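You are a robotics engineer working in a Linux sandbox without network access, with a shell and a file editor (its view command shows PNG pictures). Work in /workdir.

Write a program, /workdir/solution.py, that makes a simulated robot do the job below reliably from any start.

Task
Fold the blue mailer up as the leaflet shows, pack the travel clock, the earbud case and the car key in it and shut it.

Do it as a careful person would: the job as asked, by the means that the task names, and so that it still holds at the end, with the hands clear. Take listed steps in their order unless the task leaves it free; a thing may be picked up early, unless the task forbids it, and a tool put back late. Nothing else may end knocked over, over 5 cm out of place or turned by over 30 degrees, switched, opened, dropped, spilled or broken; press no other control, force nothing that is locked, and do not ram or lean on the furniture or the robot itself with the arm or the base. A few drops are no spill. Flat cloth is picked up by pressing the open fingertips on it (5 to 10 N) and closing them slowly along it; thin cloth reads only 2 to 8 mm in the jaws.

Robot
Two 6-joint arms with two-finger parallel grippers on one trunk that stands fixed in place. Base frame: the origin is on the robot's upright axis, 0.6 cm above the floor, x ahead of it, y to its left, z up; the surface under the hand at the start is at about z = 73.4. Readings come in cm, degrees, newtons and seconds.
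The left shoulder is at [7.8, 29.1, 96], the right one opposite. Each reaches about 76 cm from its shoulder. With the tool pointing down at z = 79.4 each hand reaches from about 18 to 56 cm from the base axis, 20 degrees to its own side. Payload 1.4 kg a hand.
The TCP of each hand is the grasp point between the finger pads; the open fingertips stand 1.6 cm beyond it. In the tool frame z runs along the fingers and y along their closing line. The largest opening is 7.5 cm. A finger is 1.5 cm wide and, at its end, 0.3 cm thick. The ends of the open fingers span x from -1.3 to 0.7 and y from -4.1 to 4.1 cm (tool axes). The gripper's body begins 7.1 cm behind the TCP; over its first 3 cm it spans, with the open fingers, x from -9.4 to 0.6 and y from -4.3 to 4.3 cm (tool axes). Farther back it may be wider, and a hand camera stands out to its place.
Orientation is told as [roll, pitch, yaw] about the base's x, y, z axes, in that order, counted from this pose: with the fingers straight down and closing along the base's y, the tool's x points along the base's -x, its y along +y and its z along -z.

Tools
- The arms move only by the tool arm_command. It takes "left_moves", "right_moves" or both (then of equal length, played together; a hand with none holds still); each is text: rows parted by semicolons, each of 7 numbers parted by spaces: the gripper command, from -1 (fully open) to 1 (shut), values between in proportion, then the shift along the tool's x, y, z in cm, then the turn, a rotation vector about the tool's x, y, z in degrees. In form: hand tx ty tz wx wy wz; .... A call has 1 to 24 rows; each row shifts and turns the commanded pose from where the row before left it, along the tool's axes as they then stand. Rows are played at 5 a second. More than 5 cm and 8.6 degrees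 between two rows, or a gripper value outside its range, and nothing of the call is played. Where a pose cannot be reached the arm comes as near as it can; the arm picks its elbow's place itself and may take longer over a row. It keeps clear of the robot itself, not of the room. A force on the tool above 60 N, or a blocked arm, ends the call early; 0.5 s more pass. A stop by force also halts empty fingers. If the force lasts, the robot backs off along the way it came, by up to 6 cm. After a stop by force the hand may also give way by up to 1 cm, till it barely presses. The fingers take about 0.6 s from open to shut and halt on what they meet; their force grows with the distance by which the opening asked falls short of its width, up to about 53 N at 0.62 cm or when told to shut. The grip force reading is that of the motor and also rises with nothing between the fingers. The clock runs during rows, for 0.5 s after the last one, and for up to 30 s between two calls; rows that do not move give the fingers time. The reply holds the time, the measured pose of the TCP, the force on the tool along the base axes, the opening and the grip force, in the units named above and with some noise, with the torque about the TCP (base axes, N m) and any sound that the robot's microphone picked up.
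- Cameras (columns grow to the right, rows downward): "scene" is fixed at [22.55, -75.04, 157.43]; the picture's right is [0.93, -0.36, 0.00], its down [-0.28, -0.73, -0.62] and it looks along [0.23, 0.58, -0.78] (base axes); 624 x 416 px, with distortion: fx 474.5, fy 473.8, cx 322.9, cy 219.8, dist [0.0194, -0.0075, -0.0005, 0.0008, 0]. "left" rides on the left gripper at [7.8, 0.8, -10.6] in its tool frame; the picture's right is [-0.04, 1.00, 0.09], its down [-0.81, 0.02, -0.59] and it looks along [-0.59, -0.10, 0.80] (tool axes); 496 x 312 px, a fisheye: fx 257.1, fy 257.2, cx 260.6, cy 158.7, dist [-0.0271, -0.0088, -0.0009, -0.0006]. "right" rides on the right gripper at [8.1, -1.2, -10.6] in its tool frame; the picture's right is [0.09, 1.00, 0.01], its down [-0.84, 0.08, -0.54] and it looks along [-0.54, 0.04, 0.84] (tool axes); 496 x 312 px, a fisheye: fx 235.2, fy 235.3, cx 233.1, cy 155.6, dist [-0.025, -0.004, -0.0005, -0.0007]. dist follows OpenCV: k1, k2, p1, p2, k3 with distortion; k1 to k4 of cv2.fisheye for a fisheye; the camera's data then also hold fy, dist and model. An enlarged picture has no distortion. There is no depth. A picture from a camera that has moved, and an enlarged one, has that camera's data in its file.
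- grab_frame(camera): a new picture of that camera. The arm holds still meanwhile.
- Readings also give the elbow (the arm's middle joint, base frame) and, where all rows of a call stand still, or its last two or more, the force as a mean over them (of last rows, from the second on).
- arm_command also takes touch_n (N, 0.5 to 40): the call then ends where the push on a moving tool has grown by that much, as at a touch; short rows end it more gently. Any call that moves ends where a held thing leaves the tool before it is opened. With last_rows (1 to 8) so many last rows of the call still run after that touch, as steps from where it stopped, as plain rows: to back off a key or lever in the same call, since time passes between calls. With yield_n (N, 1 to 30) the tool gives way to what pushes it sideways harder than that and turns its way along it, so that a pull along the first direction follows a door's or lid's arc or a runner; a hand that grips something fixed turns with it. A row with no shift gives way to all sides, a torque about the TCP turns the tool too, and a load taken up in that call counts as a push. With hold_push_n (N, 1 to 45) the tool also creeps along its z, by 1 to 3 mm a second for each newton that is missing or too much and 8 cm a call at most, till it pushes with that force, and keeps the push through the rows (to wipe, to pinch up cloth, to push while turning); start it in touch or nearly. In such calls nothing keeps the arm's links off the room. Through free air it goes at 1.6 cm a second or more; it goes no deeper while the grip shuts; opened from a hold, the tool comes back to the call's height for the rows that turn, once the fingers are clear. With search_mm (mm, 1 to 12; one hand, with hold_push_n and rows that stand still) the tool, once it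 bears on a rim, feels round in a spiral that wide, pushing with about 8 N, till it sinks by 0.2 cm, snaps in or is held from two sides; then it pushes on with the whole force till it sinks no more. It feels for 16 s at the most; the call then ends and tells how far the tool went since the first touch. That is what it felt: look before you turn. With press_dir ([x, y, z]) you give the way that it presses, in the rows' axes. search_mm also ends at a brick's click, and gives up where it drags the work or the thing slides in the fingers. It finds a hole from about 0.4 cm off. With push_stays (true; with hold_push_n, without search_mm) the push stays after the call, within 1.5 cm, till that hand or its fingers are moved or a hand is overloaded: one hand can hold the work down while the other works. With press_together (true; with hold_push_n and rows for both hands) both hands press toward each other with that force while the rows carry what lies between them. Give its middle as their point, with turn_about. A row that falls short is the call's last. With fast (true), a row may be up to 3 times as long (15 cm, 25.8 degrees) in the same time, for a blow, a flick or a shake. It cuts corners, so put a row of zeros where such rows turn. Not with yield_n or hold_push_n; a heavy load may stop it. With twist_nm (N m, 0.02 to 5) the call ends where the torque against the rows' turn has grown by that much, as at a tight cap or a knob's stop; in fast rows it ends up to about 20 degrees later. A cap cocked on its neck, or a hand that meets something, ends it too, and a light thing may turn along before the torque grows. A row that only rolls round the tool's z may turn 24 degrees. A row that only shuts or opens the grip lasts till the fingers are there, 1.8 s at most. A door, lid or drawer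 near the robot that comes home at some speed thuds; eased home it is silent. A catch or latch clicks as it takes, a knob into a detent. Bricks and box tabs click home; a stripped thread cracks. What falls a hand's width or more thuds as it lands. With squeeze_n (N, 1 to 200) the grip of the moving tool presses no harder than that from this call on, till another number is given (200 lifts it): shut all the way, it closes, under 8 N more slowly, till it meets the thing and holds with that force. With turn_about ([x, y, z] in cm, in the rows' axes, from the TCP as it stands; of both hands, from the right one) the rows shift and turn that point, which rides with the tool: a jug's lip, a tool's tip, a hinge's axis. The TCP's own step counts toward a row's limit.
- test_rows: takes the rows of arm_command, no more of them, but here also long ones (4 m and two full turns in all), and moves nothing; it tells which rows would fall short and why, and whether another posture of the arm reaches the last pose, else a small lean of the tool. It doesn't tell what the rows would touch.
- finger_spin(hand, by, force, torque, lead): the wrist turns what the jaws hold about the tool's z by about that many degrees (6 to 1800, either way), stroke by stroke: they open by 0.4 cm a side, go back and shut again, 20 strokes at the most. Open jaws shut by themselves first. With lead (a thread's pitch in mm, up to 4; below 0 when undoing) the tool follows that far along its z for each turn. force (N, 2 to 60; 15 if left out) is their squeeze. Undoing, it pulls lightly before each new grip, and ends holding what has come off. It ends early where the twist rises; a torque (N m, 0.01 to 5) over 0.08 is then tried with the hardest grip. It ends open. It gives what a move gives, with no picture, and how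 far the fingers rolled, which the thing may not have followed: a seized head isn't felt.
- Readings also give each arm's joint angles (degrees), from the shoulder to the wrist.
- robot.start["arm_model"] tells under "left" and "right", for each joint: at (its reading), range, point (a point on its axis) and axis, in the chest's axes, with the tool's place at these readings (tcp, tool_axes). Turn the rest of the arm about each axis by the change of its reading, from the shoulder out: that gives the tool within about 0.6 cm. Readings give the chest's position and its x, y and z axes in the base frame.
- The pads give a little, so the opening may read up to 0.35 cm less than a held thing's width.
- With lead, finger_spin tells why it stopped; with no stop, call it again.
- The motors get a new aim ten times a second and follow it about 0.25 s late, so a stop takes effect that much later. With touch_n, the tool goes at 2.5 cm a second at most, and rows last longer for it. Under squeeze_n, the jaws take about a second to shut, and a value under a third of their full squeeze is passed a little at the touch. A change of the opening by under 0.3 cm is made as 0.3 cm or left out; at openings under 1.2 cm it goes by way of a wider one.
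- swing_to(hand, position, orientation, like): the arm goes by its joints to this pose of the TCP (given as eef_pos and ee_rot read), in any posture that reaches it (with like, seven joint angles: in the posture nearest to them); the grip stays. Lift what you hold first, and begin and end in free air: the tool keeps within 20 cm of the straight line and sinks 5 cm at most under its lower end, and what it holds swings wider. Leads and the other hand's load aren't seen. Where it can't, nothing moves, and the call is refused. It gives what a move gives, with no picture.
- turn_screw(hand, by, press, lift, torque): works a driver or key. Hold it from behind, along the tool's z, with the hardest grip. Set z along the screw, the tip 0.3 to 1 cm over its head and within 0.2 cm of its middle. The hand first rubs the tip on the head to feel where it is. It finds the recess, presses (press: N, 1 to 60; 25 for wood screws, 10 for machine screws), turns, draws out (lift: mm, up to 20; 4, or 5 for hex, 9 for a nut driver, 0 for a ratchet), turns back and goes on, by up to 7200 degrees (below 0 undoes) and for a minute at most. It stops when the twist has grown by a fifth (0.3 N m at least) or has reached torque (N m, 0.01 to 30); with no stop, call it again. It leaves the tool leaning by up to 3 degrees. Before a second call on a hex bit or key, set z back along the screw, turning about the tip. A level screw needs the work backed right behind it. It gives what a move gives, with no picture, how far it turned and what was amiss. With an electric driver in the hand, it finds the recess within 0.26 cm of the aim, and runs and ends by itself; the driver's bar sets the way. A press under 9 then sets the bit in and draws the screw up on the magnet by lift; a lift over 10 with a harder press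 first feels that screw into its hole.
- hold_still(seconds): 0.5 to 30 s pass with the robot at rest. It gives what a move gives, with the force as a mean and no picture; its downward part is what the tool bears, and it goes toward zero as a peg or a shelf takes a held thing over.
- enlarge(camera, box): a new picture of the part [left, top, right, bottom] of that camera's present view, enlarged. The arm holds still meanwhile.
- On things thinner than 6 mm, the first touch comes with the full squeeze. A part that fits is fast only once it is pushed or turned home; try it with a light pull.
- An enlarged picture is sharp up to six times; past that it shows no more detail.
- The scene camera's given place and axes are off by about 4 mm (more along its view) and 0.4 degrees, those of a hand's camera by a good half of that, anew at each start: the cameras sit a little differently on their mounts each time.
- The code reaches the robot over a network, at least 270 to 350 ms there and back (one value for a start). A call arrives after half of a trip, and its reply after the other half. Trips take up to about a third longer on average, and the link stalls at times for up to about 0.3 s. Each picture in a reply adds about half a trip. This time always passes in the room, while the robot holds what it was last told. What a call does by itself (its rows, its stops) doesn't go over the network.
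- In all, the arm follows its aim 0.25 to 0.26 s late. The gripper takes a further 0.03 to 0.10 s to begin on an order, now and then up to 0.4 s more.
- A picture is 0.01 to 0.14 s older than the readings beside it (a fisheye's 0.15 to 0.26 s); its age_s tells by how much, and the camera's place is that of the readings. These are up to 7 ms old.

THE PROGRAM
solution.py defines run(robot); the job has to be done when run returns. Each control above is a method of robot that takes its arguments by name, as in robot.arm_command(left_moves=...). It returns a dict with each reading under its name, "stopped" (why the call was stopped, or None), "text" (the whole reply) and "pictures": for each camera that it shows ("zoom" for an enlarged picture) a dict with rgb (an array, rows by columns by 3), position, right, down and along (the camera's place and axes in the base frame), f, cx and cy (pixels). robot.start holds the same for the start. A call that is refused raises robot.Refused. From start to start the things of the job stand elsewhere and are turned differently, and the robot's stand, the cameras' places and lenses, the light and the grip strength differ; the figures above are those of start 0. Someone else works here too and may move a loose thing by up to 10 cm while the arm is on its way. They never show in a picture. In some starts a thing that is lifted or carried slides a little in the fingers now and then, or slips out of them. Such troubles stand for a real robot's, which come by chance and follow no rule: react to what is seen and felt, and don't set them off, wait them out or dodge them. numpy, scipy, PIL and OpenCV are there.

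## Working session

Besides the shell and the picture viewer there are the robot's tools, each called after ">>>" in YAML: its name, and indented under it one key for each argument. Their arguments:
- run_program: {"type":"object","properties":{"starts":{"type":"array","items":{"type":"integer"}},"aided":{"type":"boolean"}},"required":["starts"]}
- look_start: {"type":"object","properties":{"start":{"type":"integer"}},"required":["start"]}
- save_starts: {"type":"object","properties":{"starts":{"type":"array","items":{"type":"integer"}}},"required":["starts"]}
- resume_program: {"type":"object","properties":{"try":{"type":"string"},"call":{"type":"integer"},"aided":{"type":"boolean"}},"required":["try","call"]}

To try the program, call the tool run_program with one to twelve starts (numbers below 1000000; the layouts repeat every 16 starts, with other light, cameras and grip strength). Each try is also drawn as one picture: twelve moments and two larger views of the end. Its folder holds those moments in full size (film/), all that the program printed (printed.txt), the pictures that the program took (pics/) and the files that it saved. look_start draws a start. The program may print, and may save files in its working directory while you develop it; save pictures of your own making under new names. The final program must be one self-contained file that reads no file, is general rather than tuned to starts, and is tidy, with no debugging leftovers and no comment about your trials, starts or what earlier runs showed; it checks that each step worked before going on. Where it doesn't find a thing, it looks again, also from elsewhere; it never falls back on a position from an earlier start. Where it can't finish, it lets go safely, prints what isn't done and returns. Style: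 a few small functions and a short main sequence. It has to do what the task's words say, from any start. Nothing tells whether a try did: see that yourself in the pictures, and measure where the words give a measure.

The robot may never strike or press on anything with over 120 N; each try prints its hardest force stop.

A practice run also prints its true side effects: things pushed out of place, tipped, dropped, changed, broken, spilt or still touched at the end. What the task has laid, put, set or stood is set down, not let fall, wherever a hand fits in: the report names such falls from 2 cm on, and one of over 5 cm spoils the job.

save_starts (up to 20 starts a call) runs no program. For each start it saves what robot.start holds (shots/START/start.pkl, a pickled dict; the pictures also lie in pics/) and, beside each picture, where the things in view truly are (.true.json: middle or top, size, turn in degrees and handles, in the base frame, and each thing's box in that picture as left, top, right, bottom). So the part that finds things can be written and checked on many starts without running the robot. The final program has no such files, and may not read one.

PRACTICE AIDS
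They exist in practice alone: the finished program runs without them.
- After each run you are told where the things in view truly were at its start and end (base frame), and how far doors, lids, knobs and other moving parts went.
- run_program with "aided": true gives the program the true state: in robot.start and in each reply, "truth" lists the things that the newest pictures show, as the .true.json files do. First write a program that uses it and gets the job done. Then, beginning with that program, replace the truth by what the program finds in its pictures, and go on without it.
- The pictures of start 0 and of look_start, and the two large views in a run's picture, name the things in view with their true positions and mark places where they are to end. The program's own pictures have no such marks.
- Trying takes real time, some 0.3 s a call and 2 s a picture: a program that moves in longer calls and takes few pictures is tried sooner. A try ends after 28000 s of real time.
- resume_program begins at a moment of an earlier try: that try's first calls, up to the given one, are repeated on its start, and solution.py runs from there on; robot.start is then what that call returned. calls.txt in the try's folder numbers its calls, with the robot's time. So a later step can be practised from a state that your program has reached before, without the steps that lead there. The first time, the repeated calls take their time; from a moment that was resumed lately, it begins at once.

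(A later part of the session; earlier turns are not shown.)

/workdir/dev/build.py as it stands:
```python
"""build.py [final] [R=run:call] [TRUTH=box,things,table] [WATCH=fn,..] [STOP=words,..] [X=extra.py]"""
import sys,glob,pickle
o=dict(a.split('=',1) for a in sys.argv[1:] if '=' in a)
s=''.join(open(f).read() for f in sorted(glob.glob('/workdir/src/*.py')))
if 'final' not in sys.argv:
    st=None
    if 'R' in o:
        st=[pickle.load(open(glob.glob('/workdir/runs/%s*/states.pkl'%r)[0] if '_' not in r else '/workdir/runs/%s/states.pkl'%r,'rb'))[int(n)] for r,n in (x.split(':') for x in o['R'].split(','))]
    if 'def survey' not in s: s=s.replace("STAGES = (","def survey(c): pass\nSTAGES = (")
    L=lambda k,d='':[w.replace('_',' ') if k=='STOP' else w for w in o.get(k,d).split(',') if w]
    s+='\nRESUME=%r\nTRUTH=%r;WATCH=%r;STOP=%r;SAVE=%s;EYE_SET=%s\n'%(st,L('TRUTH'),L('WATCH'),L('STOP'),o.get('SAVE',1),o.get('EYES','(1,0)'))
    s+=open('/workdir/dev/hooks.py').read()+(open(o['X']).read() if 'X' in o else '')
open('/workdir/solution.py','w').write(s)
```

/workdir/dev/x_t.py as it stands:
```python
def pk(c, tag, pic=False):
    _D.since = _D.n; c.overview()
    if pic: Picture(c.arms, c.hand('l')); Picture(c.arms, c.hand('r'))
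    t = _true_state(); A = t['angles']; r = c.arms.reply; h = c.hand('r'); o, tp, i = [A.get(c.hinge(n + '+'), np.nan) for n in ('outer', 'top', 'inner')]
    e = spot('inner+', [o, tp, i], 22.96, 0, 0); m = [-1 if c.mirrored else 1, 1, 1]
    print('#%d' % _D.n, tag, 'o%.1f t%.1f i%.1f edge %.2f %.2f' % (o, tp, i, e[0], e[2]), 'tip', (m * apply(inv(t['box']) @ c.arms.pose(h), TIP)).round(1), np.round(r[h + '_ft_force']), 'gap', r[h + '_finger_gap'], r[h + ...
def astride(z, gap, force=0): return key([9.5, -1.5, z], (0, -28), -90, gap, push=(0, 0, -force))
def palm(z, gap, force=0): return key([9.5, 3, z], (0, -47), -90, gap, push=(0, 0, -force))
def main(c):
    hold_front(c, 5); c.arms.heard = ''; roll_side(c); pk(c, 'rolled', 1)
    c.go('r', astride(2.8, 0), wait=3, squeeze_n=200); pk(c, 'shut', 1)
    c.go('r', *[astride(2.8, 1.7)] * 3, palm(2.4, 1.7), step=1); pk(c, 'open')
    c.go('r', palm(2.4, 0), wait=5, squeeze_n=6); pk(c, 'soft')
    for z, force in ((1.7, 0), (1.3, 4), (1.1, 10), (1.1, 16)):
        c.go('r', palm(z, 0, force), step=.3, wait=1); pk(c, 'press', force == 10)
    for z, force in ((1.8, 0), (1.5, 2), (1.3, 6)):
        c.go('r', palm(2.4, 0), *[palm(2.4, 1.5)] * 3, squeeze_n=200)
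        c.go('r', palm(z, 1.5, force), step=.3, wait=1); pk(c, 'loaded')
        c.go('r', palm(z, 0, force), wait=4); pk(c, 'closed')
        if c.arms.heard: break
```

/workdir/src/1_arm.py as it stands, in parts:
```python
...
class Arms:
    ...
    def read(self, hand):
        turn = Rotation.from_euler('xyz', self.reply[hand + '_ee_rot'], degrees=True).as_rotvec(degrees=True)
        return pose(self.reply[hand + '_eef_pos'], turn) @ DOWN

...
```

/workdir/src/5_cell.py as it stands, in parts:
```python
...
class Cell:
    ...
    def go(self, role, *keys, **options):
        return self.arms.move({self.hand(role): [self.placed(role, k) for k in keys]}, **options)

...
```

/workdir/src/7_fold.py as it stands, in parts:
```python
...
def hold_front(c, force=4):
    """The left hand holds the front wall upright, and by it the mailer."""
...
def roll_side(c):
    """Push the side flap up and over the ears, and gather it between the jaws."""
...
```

```bash
cd /workdir; cat runs/079*/log.txt; grep -n "STEP shut" -A22 runs/077_start11/detail.txt | head -60
```

```text
#499 rolled o90.0 t65.6 i112.0 edge 8.94 0.44 tip [ 9.4 -1.2  3.1] [1. 2. 2.] gap 1.1 2.1 
#503 shut o90.3 t65.8 i114.1 edge 9.18 0.43 tip [ 9.4 -1.3  3. ] [-1. -1.  6.] gap 0.86 40.0 
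#505 open o89.7 t60.1 i111.6 edge 8.34 0.57 tip [9.2 2.1 2.1] [-2.  0.  1.] gap 1.66 0.7 
#507 soft o90.3 t61.6 i118.0 edge 9.17 0.48 tip [9.5 2.1 2. ] [-2. -0.  4.] gap 0.86 27.0 
#509 press o90.4 t61.7 i118.0 edge 9.18 0.48 tip [9.6 2.  1.9] [-9. -4. 17.] gap 0.86 27.3 
#511 press o90.4 t62.1 i117.6 edge 9.18 0.47 tip [9.6 2.  1.6] [-10.  -4.  30.] gap 0.86 27.4 
#515 press o90.3 t63.1 i116.7 edge 9.18 0.46 tip [9.8 1.5 1.1] [-9. -3. 40.] gap 0.86 27.9 
#517 press o90.4 t64.4 i115.4 edge 9.17 0.45 tip [10.   1.3  0.8] [-12.  -4.  43.] gap 0.88 28.5 
#520 loaded o89.9 t61.0 i112.8 edge 8.56 0.53 tip [9.3 2.3 2. ] [-4. -1.  5.] gap 1.48 1.1 
#522 closed o90.3 t63.2 i116.5 edge 9.17 0.46 tip [9.6 2.3 2. ] [-3. -2.  5.] gap 0.88 18.9 
#525 loaded o89.6 t71.0 i103.4 edge 8.57 0.42 tip [9.4 2.3 1.9] [-3. -1. 13.] gap 1.5 1.0 
#527 closed o90.3 t69.5 i110.6 edge 9.18 0.39 tip [9.6 2.2 1.9] [-6. -3. 15.] gap 0.86 60.0 
#530 loaded o89.6 t71.0 i103.7 edge 8.60 0.41 tip [9.4 2.2 1.6] [-10.  -3.  29.] gap 1.5 2.2 
#532 closed o90.3 t73.6 i106.7 edge 9.19 0.34 tip [9.6 2.2 1.6] [-10.  -6.  27.] gap 0.86 59.8 
265:STEP shut lid
266-#742 let_go left tip [-9.3 -6.2  8.9] lag [ 0.1  0.1 -0.1  0.1 -0.1  0.3] F [-0.3, 0.6, -1.9] gap 2.72 
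267-LOOK   #751 (41.3 -0.1 -89) flap=52 ERR w-=100(92)
268-#753 shut l tip [1.4 7.  2.6] lag [-0.1  0.1 -0.2  0.   0.5 -0.2] F [2.6, -0.7, -1.8] gap 0.0 
269-#755 shut r tip [-0.2 -4.1 12.1] lag [ 0.2  0.2  0.2  1.3 -0.4  0.2] F [-0.7, -1.0, 1.6] gap 6.9 
270-#756 shut r tip [ 0.2 -3.1 10.2] lag [-0.7  0.1 -0.4  0.6  2.3  0.5] F [-1.0, 1.8, 1.5] gap 4.88 
271-#757 shut l tip [1.4 7.3 2.6] lag [ 1.1  0.1 -0.2  0.5 -2.9  1.2] F [2.5, -0.2, -0.5] gap 0.0 
272-#758 shut r tip [ 0.2 -3.1 10.4] lag [-0.8 -0.1 -0.6 -0.   2.2  0.4] F [-3.6, -0.3, 0.6] gap 4.89 
273-#759 shut r tip [ 0.1 -3.7  8. ] lag [-0.7 -0.  -0.8 -0.4  2.9  0.8] F [-4.8, 0.1, 2.3] gap 4.62 
274-#760 shut r tip [-0.2 -5.4  8. ] lag [ 0.5  0.1  0.3  0.1 -1.5 -0.3] F [-0.4, -2.5, 1.6] gap 6.85 
275-#761 shut r tip [-0.4 -5.5  6.6] lag [ 0.9  0.6  0.8  1.4 -2.4 -0. ] F [-2.0, -1.3, 12.4] gap 7.11 
276-#762 shut r tip [ 0.1 -6.  12. ] lag [ 0.2 -0.1 -0.2 -0.4 -0.3 -0.2] F [0.1, -1.5, -0.6] gap 7.12 
277-#763 shut l tip [-6.6  9.6  5. ] lag [ 0.1  0.1 -0.2  0.2  0.5  0.3] F [-0.3, -0.4, -0.9] gap 0.0 
278-LOOK   #772 (41.1 -0.3 -89) flap=47 lid=49 w+=89
279:STEP shut lid
280-#774 shut l tip [1.4 7.  2.7] lag [-0.1  0.1 -0.1 -0.1  0.3 -0.1] F [2.7, -1.4, -1.6] gap 0.0 
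281-#776 shut r tip [-0.1 -4.2 12.1] lag [ 0.1  0.1  0.2  0.3 -0.4  0.4] F [0.6, 0.1, 0.6] gap 7.12 
282-#777 shut r tip [ 0.4 -3.4 10. ] lag [-1.  -0.1 -0.7  0.2  3.1  0.5] F [-2.2, 1.4, -0.3] gap 4.89 
283-#778 shut l tip [1.4 7.3 2.6] lag [ 1.1  0.2 -0.1  0.6 -2.9  1.2] F [4.9, 0.2, -0.2] gap 0.0 
284-#779 shut r tip [ 0.3 -3.2 10.3] lag [-1.2 -0.4 -0.9 -0.8  3.5  0.4] F [-3.6, -1.0, 0.3] gap 4.89 
285-#780 shut r tip [ 0.2 -3.6  8. ] lag [-1.  -0.3 -1.  -0.9  3.7  0.7] F [-8.6, -1.6, 4.9] gap 4.62 
286-#781 shut r tip [-0.1 -5.5  7.9] lag [ 0.5  0.1  0.2  0.3 -1.  -0.2] F [-0.4, -0.6, 1.4] gap 6.92 
287-#782 shut r tip [-0.2 -5.8  6.6] lag [ 0.7  0.4  0.8  1.2 -1.6  0.1] F [-3.1, -2.1, 11.6] gap 6.89 
288-#783 shut r tip [ 0.  -6.1 12.1] lag [ 0.  -0.1 -0.1 -0.2 -0.2  0.2] F [0.1, 0.4, 0.1] gap 6.9 
289-#784 shut l tip [-6.5  9.7  5. ] lag [ 0.1  0.  -0.2  0.3  0.1  0.6] F [3.4, -0.3, -1.6] gap 0.0 
290-LOOK   #793 (40.7 -0.5 -90) 
291:STEP shut lid
292-#795 shut l tip [1.5 6.9 2.7] lag [-0.2 -0.  -0.1  0.   0.5 -0.3] F [1.8, -0.9, -2.3] gap 0.0 
293-#797 shut r tip [-0.  -4.2 12.1] lag [ 0.1  0.   0.2  0.3 -0.2  0.3] F [0.4, 0.2, 0.9] gap 6.9 
294-#798 shut r tip [ 0.4 -3.4 10. ] lag [-1.  -0.1 -0.6  0.2  3.1  0.7] F [-2.3, 0.4, 0.2] gap 4.88 
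295-#799 shut l tip [1.5 7.3 2.7] lag [ 1.   0.  -0.1  0.3 -2.8  0.8] F [3.7, -0.1, -2.2] gap 0.0 
296-#800 shut r tip [ 0.3 -3.2 10.3] lag [-1.2 -0.3 -0.8 -0.6  3.8  0.3] F [-4.3, -1.5, 1.9] gap 4.88 
297-#801 shut r tip [ 0.1 -3.7  7.9] lag [-1.  -0.1 -1.  -0.5  3.2  0.9] F [-6.4, -2.0, 4.3] gap 4.6 
298-#802 shut r tip [-0.2 -5.6  8. ] lag [ 0.4  0.1  0.3  0.5 -1.3 -0.2] F [-0.4, -0.8, 1.9] gap 6.92 
299-#803 shut r tip [-0.2 -5.9  6.6] lag [ 0.6  0.5  0.8  1.  -1.6  0.2] F [-4.2, -1.6, 15.0] gap 6.88 
300-#804 shut r tip [ 0.  -6.1 12.1] lag [ 0.1 -0.1 -0.1 -0.1 -0.4 -0. ] F [-1.6, -0.7, 0.1] gap 6.9 
301-#805 shut l tip [-6.6  9.5  5. ] lag [-0.   0.1 -0.2  0.3  0.2  0.5] F [-1.0, 0.3, -0.8] gap 0.0 
302-LOOK   #814 (40.5 -0.8 -92) lid=53
303:STEP shut lid
304-#816 shut l tip [1.5 6.9 2.8] lag [-0.2  0.  -0.  -0.2  0.5 -0.3] F [2.0, -1.2, -1.3] gap 0.0 
305-#818 shut r tip [-0.1 -4.3 12.1] lag [ 0.   0.1  0.1  0.5 -0.2  0.2] F [-0.5, 0.2, 0.1] gap 6.9 
306-#819 shut r tip [ 0.3 -3.5 10. ] lag [-1.1  0.1 -0.6  0.2  3.2  0.6] F [-1.7, 1.1, 1.4] gap 4.88 
307-#820 shut l tip [1.4 7.2 2.7] lag [ 0.9  0.1 -0.1  0.4 -2.5  0.7] F [0.1, 0.8, -1.6] gap 0.0 
308-#821 shut r tip [ 0.2 -3.2 10.3] lag [-1.3 -0.1 -0.8 -0.2  3.6  0.7] F [-3.9, 0.5, 1.4] gap 4.88 
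309-#822 shut r tip [ 0.  -3.6  8. ] lag [-1.   0.1 -0.9 -0.1  3.4  1.4] F [-8.2, -1.9, 5.0] gap 4.6 
310-#823 shut r tip [-0.3 -5.6  7.9] lag [ 0.4  0.2  0.2  0.3 -1.2 -0.3] F [-0.3, -0.6, 2.5] gap 6.83 
311-#824 shut r tip [-0.3 -5.9  6.6] lag [ 0.6  0.5  0.8  1.1 -1.6  0.1] F [-4.5, -2.7, 14.5] gap 7.1 
312-#825 shut r tip [ 0.  -6.2 12. ] lag [ 0.  -0.1 -0.2 -0.1 -0.2  0.2] F [1.3, -0.2, -1.5] gap 7.11 
313-#826 shut l tip [-6.5  9.5  5.1] lag [-0.   0.  -0.1  0.2  0.3  0.3] F [-0.7, 0.0, -0.4] gap 0.0 
314-LOOK   #835 (40.2 -1.0 -94) 
```

```bash
cd /workdir; ls runs/079_start2/pics | head -50; cat dev/pm.py; cat src/2_mailer.py
```

```text
553_zoom.json
553_zoom.png
554_left.json
554_left.png
555_right.json
555_right.png
557_zoom.json
557_zoom.png
558_left.json
558_left.png
559_right.json
559_right.png
561_zoom.json
561_zoom.png
563_zoom.json
563_zoom.png
565_zoom.json
565_zoom.png
567_zoom.json
567_zoom.png
569_zoom.json
569_zoom.png
570_left.json
570_left.png
571_right.json
571_right.png
573_zoom.json
573_zoom.png
576_zoom.json
576_zoom.png
579_zoom.json
579_zoom.png
582_zoom.json
582_zoom.png
584_zoom.json
584_zoom.png
587_zoom.json
587_zoom.png
589_zoom.json
589_zoom.png
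"""pm.py run n n ... : montage of the run's own pictures by call number"""
import sys,glob,cv2,numpy as np
from PIL import Image
OFF=1; ims=[]; run=None; W=520; cols=4
for a in sys.argv[1:]:
    if '_' in a: run=a; continue
    if a[0]=='w': W=int(a[1:]); cols=2000//W; continue
    C=[int(l.split()[0]) for l in open('/workdir/runs/%s/calls.txt'%run) if l.split()[-1] in('enlarge','grab_frame')]; F=sorted(glob.glob('/workdir/runs/%s/pics/*.png'%run),key=lambda f:int(f.split('/')[-1].split('_')[0])); f=F[C.index(int(a))-len(C)]; i=np.array(Image.open(f).convert('RGB')); s=min(W/i.shape[1],W*.72/i.shape[0])
    ims.append(cv2.putText(np.uint8(255*(cv2.resize(i,None,fx=s,fy=s,interpolation=cv2.INTER_AREA)/255)**.75),a,(2,14),0,.5,(255,255,0)))
H=max(i.shape[0] for i in ims); cols=min(cols,len(ims)); O=np.zeros((H*-(-len(ims)//cols),W*cols,3),'u1')
for k,i in enumerate(ims): O[k//cols*H:,k%cols*W:][:i.shape[0],:i.shape[1]]=i
Image.fromarray(O).save('/workdir/pics/a.png')
# ---------------------------------------------------------------- the mailer's model

Panel = namedtuple('Panel', 'parent pivot axis corners')


def cut_blank():
    """The panels of the flat blank. The names of the paired ones end in + or -, after the sign of their u."""
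    def both(half):
        return np.array(half + [(-u, v) for u, v in half[::-1]])

    panels = {'base': Panel(None, (0, 0), (0, 0), both([(9.83, -5.9), (9.83, 5.9)])),
              'front': Panel('base', (0, -5.9), (-1, 0), both([(9.48, -12.19), (9.48, -5.9)])),
              'back': Panel('base', (0, 5.9), (1, 0), both([(9.48, 5.9), (9.48, 12.21)])),
              'lid': Panel('back', (0, 12.21), (1, 0), both([(8.72, 12.21), (8.72, 23.67)])),
              'flap': Panel('lid', (0, 23.67), (1, 0), both([(8.26, 23.67), (8.26, 27.3), (7.97, 28.35), (7.1, 29.18), (6.05, 29.43)]))}
    ear = np.array([(9.48, 6.24), (14.6, 6.24), (15.03, 6.66), (15.03, 10.44), (12.5, 11.84), (9.48, 12)])
    wing = [(8.69, 12.54), (9.6, 12.67), (10.6, 13.08), (11.7, 13.95), (13, 15.45), (14.14, 17.38), (14.14, 21.15), (8.69, 23.03)]
    for sign, s in (('+', 1), ('-', -1)):
        for name, parent, corners in (
                ('front ear', 'front', ear[::-1] * [1, -1]), ('back ear', 'back', ear), ('wing', 'lid', wing),
                ('outer', 'base', [(9.83, -6.06), (16.12, -6.06), (16.12, 6.06), (9.83, 6.06)]),
                ('top', 'outer' + sign, [(16.12, -5.66), (16.82, -5.63), (16.82, 5.63), (16.12, 5.66)]),
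                ('inner', 'top' + sign, [(16.82, -5.63), (22.96, -5.32), (22.96, 5.32), (16.82, 5.63)])):
            panels[name + sign] = Panel(parent, (s * corners[0][0], 0), (0, -s), (np.array(corners) * [s, 1])[::s])
    return panels


def rim_of(corners, spacing):
    """Points along a polygon, each with its outward normal."""
    points, normals = [], []
    for a, b in zip(corners, np.roll(corners, -1, 0)):
        count = max(1, round(np.linalg.norm(b - a) / spacing))
        points += [[*(a + (b - a) * (i + .5) / count), 0] for i in range(count)]
        normals += [unit([b[1] - a[1], a[0] - b[0], 0])] * count
    return np.array(points), np.array(normals)


def outside(corners, points):
    """How far points lie outside a convex polygon; negative within it."""
    normals = unit((np.roll(corners, -1, 0) - corners)[:, ::-1] * [1, -1])
    return (points[..., :2] @ normals.T - (corners * normals).sum(1)).max(-1)


def outline_of(panels):
    points, normals = map(np.vstack, zip(*[rim_of(p.corners, .4) for p in panels]))
    free = np.min([outside(p.corners, points + d * normals) for p in panels for d in (.2, .9)], 0) > .1
    return points[free], normals[free]


def fill_of(corners):
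    grid = np.array(list(product(range(-23, 24), range(-12, 30), [0])))
    return np.vstack([grid[outside(corners, grid) < -.3], rim_of(corners, 1)[0]])


def turn_of(panel):
    """The parts of a hinge's turn that go with 1, with its angle's cosine and with its sine."""
    none, quarter, half = [about([*panel.pivot, 0], np.array([*panel.axis, 0]) * angle) for angle in (0, 90, 180)]
    return np.dstack([none + half, none - half, 2 * quarter - none - half]) / 2


PANELS = cut_blank()
HINGES = list(PANELS)[1:]
TURNS = {name: turn_of(PANELS[name]) for name in HINGES}
OUTLINE, OUTWARD = outline_of(PANELS.values())
FILL = {name: fill_of(p.corners) for name, p in PANELS.items()}


def folded(angles):
    """Where the angles of the hinges, in their order, take the panels."""
    frames = {'base': np.eye(4)}
    for name, angle in zip(HINGES, np.radians(angles)):
        frames[name] = frames[PANELS[name].parent] @ (TURNS[name] @ [1, np.cos(angle), np.sin(angle)])
    return np.array(list(frames.values()))


def fold(name, angles):
    return folded([angles.get(hinge, 0) for hinge in HINGES])[list(PANELS).index(name)]


def spot(name, angles, *point):
    """A point of the flat blank after folding; angles lists those of the hinges from the base out to its panel."""
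    chain = [name]
    while len(chain) < len(angles):
        chain.insert(0, PANELS[chain[0]].parent)
    return apply(fold(name, dict(zip(chain, angles))), point)
```

View /workdir/runs/079_start2/film.png

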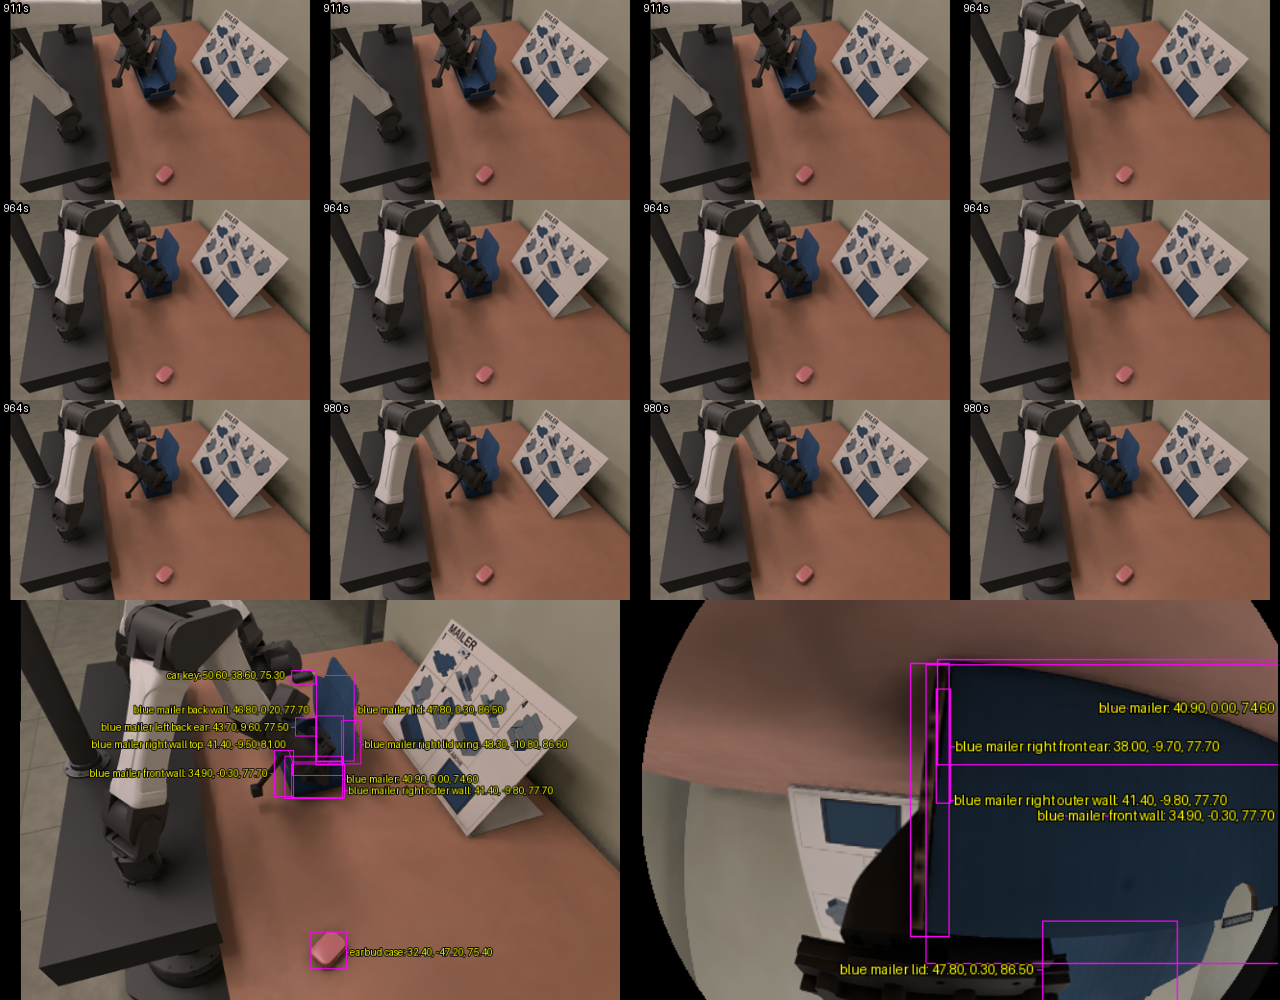

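```bash
cd /workdir; python3 - <<E
from PIL import Image
import numpy as np,cv2
ims=[np.array(Image.open('runs/079_start2/pics/%s.png'%n).convert('RGB')) for n in ('558_left','559_right','570_left','571_right')]
ims=[cv2.resize(np.uint8(255*(i/255)**.6),None,fx=1.8,fy=1.8,interpolation=cv2.INTER_CUBIC) for i in ims]
Image.fromarray(np.vstack([np.hstack(ims[:2]),np.hstack(ims[2:])])).save('pics/a.png')
E
```

```text
(no output)
```

View /workdir/pics/a.png

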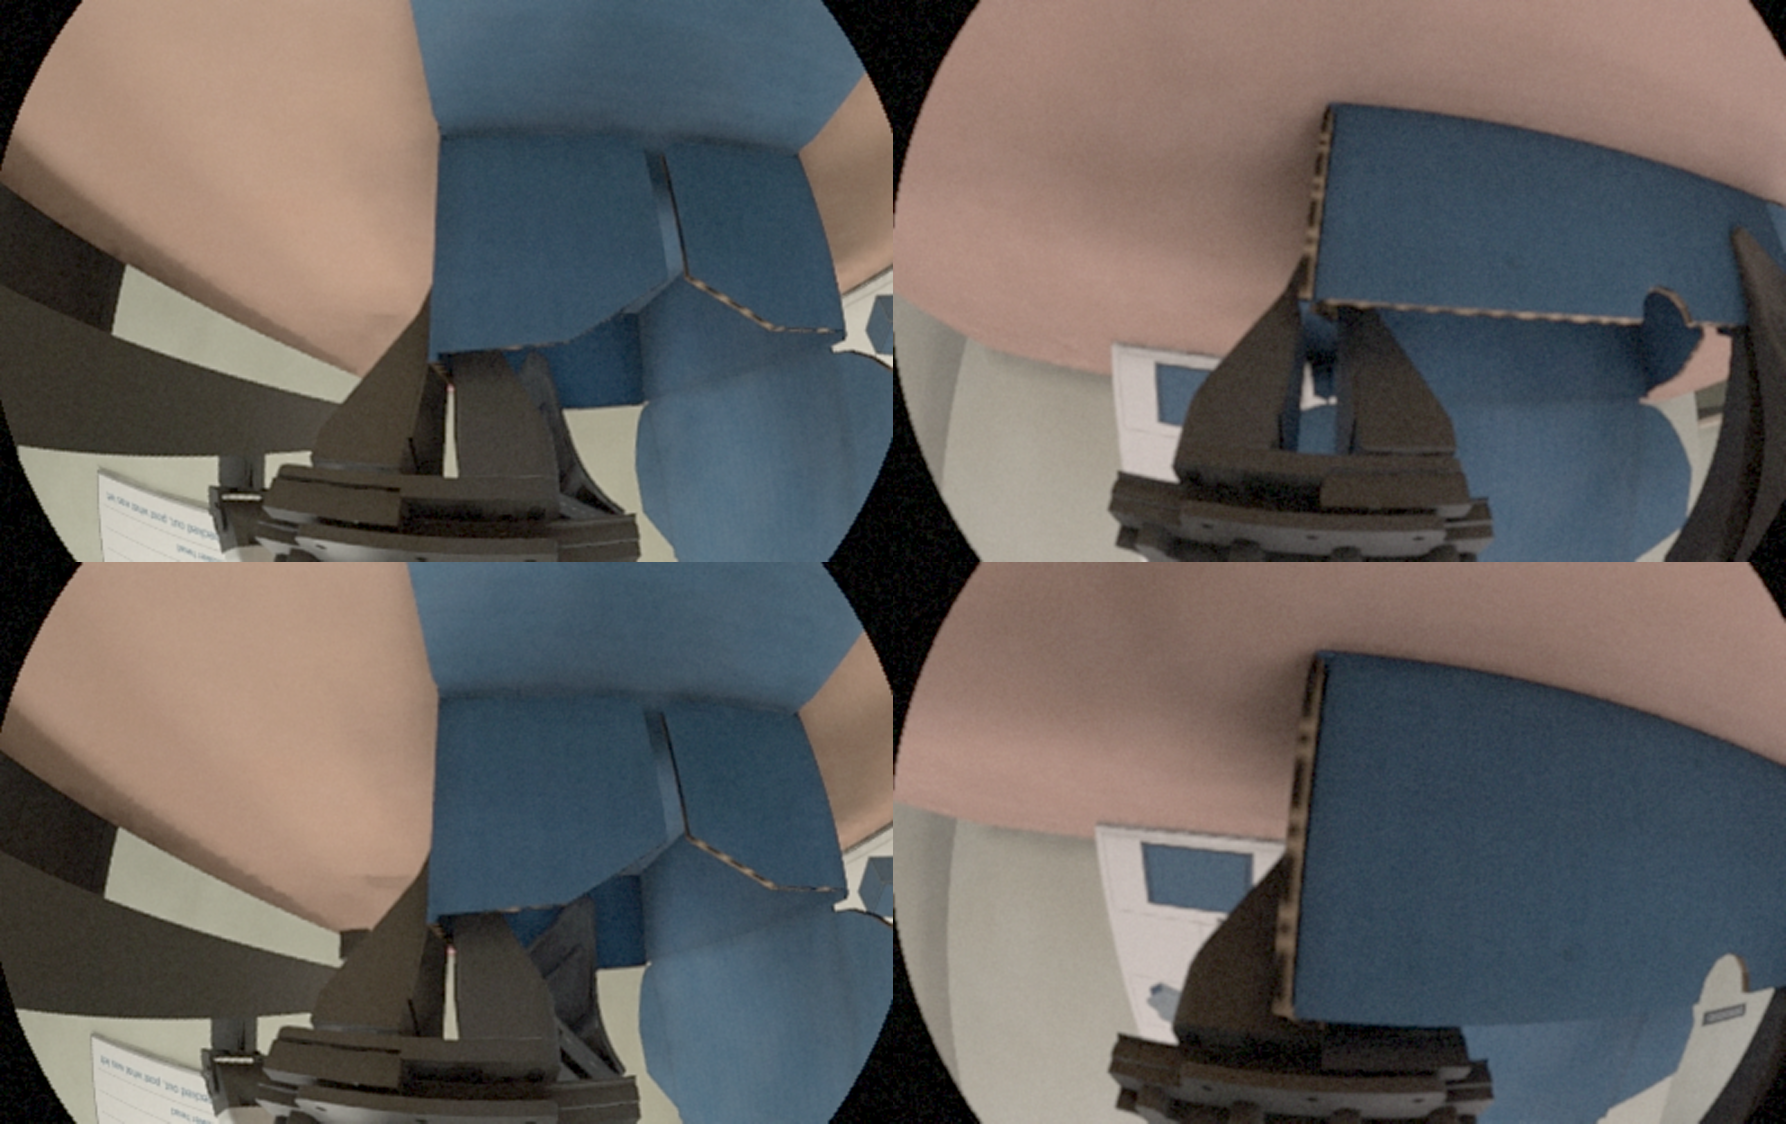

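```bash
cd /workdir/dev; python3 - <<E
s=open('x_t.py').read()
s=s[:s.index('def main')]+'''def main(c):
    hold_front(c, 5); c.arms.heard = ''; roll_side(c); pk(c, 'rolled')
    c.go('r', *[astride(2.8, 1.7)] * 3, palm(2.4, 1.7), step=1); pk(c, 'open')
    for gap in (1.2, 1.1, 1.0, .9, .8):
        c.go('r', *[palm(2.4, 1.7)] * 3)
        c.go('r', palm(2.4, gap), wait=4); pk(c, 'gap %s' % gap)
        for z, force in ((1.8, 0), (1.5, 2), (1.3, 6)):
            c.go('r', palm(z, gap, force), step=.3, wait=1); pk(c, 'press')
        if c.arms.heard: break
    c.go('r', palm(1.5, gap), *[palm(1.7, 3)] * 3, palm(5, 3), astride(9, 3)); pk(c, 'free')
'''
open('x_t.py','w').write(s)
E
python3 build.py R=077_start2:491 X=x_t.py SAVE=0 && echo ok; sed -n '/^class Arms/,$p' ../src/1_arm.py; sed -n '/^def key/,/^def /p' ../src/1_arm.py
```

```text
ok
class Arms:
    """Both arms, told and read in true poses of the base frame."""

    def __init__(self, robot):
        self.robot, self.reply, self.heard = robot, robot.start, ''
        self.aim = {h: Key(self.read(h), min(7.5, self.gap(h))) for h in HANDS}
        self.error = {'left': np.zeros(24), 'right': np.zeros(24), 'scene': np.zeros(6)}
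        self.trim = {h: np.zeros(6) for h in HANDS}

    def read(self, hand):
        turn = Rotation.from_euler('xyz', self.reply[hand + '_ee_rot'], degrees=True).as_rotvec(degrees=True)
        return pose(self.reply[hand + '_eef_pos'], turn) @ DOWN

    def pose(self, hand):
        return true_pose(hand, self.read(hand), self.error[hand])

    def gap(self, hand):
        return max(0., self.reply[hand + '_finger_gap'])

    def command(self, hand, k):
        T = k.pose
        for _ in range(3):
            T = T @ inv(true_pose(hand, T, self.error[hand])) @ k.pose
        return eased(hand, changed(pressing(hand, T, k.push), self.trim[hand]))

    def plan(self, hand, keys, step, turn):
        rows = [self.aim[hand]]
        for k in keys:
            way = between(hand, rows[-1].pose, self.command(hand, k), step, turn)
            rows += map(Key, [eased(hand, T) for T in way], np.linspace(rows[-1].gap, k.gap, len(way) + 1)[1:])
        if min(margin(hand, row.pose) for row in rows[1:]) < 0:
            raise Stuck('a pose is out of reach')
        return rows[1:]

    def move(self, paths, step=3, turn=8, wait=0, **options):
        """Lead each hand through its list of keys. Returns whether a touch that was asked for ended the move."""
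        plans = {h: self.plan(h, keys, step, turn) for h, keys in paths.items()}
        todo = [{h: rows[min(i, len(rows) - 1)] for h, rows in plans.items()} for i in range(max(map(len, plans.values())) + wait)]
        while todo:
            todo = self.play(todo, options)
            stopped = self.reply['stopped'] or ''
            if 'as was asked' in stopped:
                return True
            if 'out of reach' in self.reply['text'] or stopped and 'left the tool' not in stopped:
                raise Stuck(stopped or 'the arm fell short')
        return False

    def sync(self, hand):
        """In free air the tool rests at its commanded pose; bring the record of that pose in line with it."""
        off = change(self.aim[hand].pose, self.read(hand))
        share = 1 if (np.abs(off) > np.repeat([.5, 1.3], 3)).any() else .2
        self.aim[hand] = Key(changed(self.aim[hand].pose, share * off), self.aim[hand].gap)

    def play(self, todo, options):
        """Send as many rows as one call takes, and return those that are still to be played."""
        rows = [self.aim]
        for row in todo:
            last = rows[-1]
            count = int(max((distance(last[h].pose, k.pose) / [4.9, 8.5]).max() for h, k in row.items())) + 1
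            rows += [{h: Key(changed(last[h].pose, change(last[h].pose, k.pose) * (i + 1) / count), k.gap) for h, k in row.items()}
                     for i in range(count)]
        done = min(24, len(rows) - 1)
        moves = {h + '_moves': '; '.join(row_text(a[h], b[h]) for a, b in zip(rows[:done], rows[1:])) for h in todo[0]}
        try:
            self.reply = self.robot.arm_command(**moves, **options)
        except self.robot.Refused as why:
            raise Stuck('the robot refused a move (%s)' % why) from None
        self.heard += self.reply.get('heard') or ''
        if not self.reply['stopped'] and 'out of reach' not in self.reply['text']:
            self.aim = {**self.aim, **rows[done]}
            return rows[done + 1:]
        told = self.reply['text'].partition('stopped in row ')[2].split()
        if told and told[0].isdigit():
            done = min(done, int(told[0]))
        self.aim = {**self.aim, **{h: Key(self.read(h), k.gap) for h, k in rows[done].items()}}
        return rows[done:]


def row_text(a, b):
    return ' '.join('%.4f' % v for v in (np.clip(1 - b.gap / 3.75, -1, 1), *numbers(inv(a.pose) @ b.pose)))


def key(point, lean=(0, 0), head=-90, gap=0, finger=0, push=(0, 0, 0)):
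    """A pose by its fingertips' place (finger +-1: one finger's), the tool's lean and the way its camera stands out."""
    T = pose(point, [-lean[1], lean[0], 0]) @ pose(turn=[0, 0, head + 180]) @ DOWN
    return Key(T @ pose(-TIP - [0, finger * gap / 2, 0]), gap, push)


def on(T, k):
```

>>> resume_program:
  try: "077_start2"
  call: 492
  aided: true

```text
start 2: the program ran to its end; ended at 965 s after 29 calls; force stops 0; side effects: lp box front is still touched; picture: runs/080_start2/film.png
truly, at the start (base frame, cm): blue mailer middle [41.0, -8.5, 74.6], turned 156.0 degrees; travel clock middle [41.0, 29.2, 75.3], turned 43.0 degrees; blue mailer inside top [40.8, -8.8, 74.7], turned 156.0 degrees; earbud case middle [32.4, -47.2, 75.4], turned -59.0 degrees; car key middle [48.2, 14.0, 75.3], turned 43.0 degrees; blue mailer lid middle [33.6, -24.8, 74.6], turned to -0.0 degrees (shut 90.0, open 0.0); blue mailer back wall middle [37.2, -16.7, 74.6], turned to -0.0 degrees (shut 90.0, open 0.0); blue mailer right lid wing middle [23.5, -20.4, 74.6], turned to 0.0 degrees (shut 90.0, open 0.0); blue mailer tuck flap middle [30.1, -32.6, 74.6], turned to -0.0 degrees (shut 90.0, open 0.0); blue mailer right back ear middle [26.2, -11.6, 74.6], turned to 0.0 degrees (shut 90.0, open 0.0); blue mailer left lid wing middle [43.6, -29.4, 74.6], turned to 0.0 degrees (shut 90.0, open 0.0); blue mailer right front ear middle [33.6, 4.6, 74.6], turned to -0.0 degrees (shut 90.0, open 0.0); blue mailer right inner wall middle [22.8, -0.3, 74.6], turned to 0.0 degrees (shut 90.0, open 0.0); blue mailer right wall top middle [25.9, -1.7, 74.6], turned to 0.0 degrees (shut 90.0, open 0.0); blue mailer left back ear middle [48.3, -21.6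, 74.6], turned to 0.0 degrees (shut 90.0, open 0.0); blue mailer right outer wall middle [29.1, -3.1, 74.6], turned to -0.0 degrees (shut 90.0, open 0.0)
truly, at the end (base frame, cm): blue mailer middle [41.0, 0.0, 74.6], turned -87.0 degrees; travel clock middle [38.4, 35.5, 75.3], turned 100.0 degrees; earbud case middle [32.4, -47.2, 75.4], turned -59.0 degrees; car key middle [50.6, 38.6, 75.3], turned 100.0 degrees; blue mailer left front ear middle [37.2, 9.4, 77.7], turned to 87.3 degrees (shut 90.0, open 0.0); blue mailer right wall top middle [41.5, -9.6, 81.0], turned to 80.6 degrees (shut 90.0, open 0.0); blue mailer front wall middle [35.1, -0.3, 77.7], turned to 88.1 degrees (shut 90.0, open 0.0); blue mailer right front ear middle [38.1, -9.7, 77.7], turned to 89.5 degrees (shut 90.0, open 0.0); blue mailer right inner wall middle [41.5, -9.2, 77.9], turned to 98.6 degrees (shut 90.0, open 0.0); blue mailer right outer wall middle [41.5, -9.9, 77.8], turned to 89.6 degrees (shut 90.0, open 0.0); blue mailer right back ear middle [44.7, -9.4, 77.6], turned to 89.5 degrees (shut 90.0, open 0.0); blue mailer left back ear middle [43.8, 9.6, 77.6], turned to 90.4 degrees (shut 90.0, open 0.0); blue mailer left outer wall middle [40.4, 12.9, 74.6], turned to 0.2 degrees (shut 90.0, open 0.0); blue mailer right lid wing middle [48.7, -10.7, 86.6], turned to 1.0 degrees (shut 90.0, open 0.0); blue mailer left wall top middle [40.2, 16.4, 74.6], turned to -0.1 degrees (shut 90.0, open 0.0); blue mailer back wall middle [46.9, 0.2, 77.7], turned to 90.6 degrees (shut 90.0, open 0.0)
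truly, parts that move: blue mailer lid turns from 90 (shut) to 0 (open) degrees: -0 at the start, -12.1 to -0 on the way, -12.1 at the end; blue mailer back wall turns from 90 (shut) to 0 (open) degrees: -0 at the start, -0 to 92.3 on the way, 90.6 at the end; blue mailer right lid wing turns from 90 (shut) to 0 (open) degrees: 0 at the start, 0 to 1.4 on the way, 1 at the end; blue mailer tuck flap turns from 90 (shut) to 0 (open) degrees: -0 at the start, -0 to -0 on the way, -0 at the end; blue mailer right back ear turns from 90 (shut) to 0 (open) degrees: 0 at the start, 0 to 89.9 on the way, 89.5 at the end; blue mailer left lid wing turns from 90 (shut) to 0 (open) degrees: 0 at the start, 0 to 0 on the way, 0 at the end; blue mailer right front ear turns from 90 (shut) to 0 (open) degrees: -0 at the start, -0 to 89.9 on the way, 89.5 at the end; blue mailer right inner wall turns from 90 (shut) to 0 (open) degrees: 0 at the start, 0 to 113.8 on the way, 98.6 at the end
#520 free o89.6 t80.6 i98.6 edge 9.06 0.27 tip [ 9.3 -2.4  8.8] [ 0.  0. -1.] gap 2.96 0.0 click, click
```

```bash
cd /workdir; cat runs/080*/log.txt
```

```text
   !! #496 stopped in row 10 (right hand): the held thing left the tool; the commanded pose is now the measured []
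#498 rolled o90.3 t64.7 i111.9 edge 8.83 0.45 tip [ 9.4 -1.3  3.1] [0. 0. 2.] gap 1.14 1.0 
#500 open o89.6 t61.8 i109.3 edge 8.27 0.57 tip [9.2 0.9 2. ] [-3.  1.  1.] gap 1.82 0.8 
#503 gap 1.2 o90.0 t62.7 i113.6 edge 8.81 0.48 tip [9.4 0.9 2. ] [-2.  0.  1.] gap 1.24 1.0 
#505 press o90.1 t67.2 i110.1 edge 8.89 0.43 tip [9.5 0.9 1.9] [-4. -1.  7.] gap 1.22 1.8 
#507 press o90.2 t69.1 i108.3 edge 8.90 0.40 tip [9.5 0.8 1.8] [-6. -1. 16.] gap 1.22 0.9 
#509 press o90.3 t69.1 i108.3 edge 8.90 0.40 tip [9.6 0.7 1.5] [-9. -3. 28.] gap 1.24 1.7 
#512 gap 1.1 o90.0 t67.6 i111.5 edge 9.09 0.42 tip [9.5 0.9 2. ] [-1.  0. -1.] gap 1.06 1.0 
#514 press o90.1 t67.6 i111.5 edge 9.09 0.42 tip [9.6 0.8 1.8] [-3. -1.  5.] gap 1.06 1.3 
#516 press o89.9 t72.1 i107.1 edge 9.08 0.37 tip [9.6 0.8 1.7] [-8. -2. 14.] gap 1.06 1.5 
   !! #517  ['heard: click, click']
#518 press o89.9 t80.3 i99.5 edge 9.12 0.27 tip [9.6 0.6 1.4] [-9. -2. 25.] gap 1.04 0.6 click, click
#520 free o89.6 t80.6 i98.6 edge 9.06 0.27 tip [ 9.3 -2.4  8.8] [ 0.  0. -1.] gap 2.96 0.0 click, click
```

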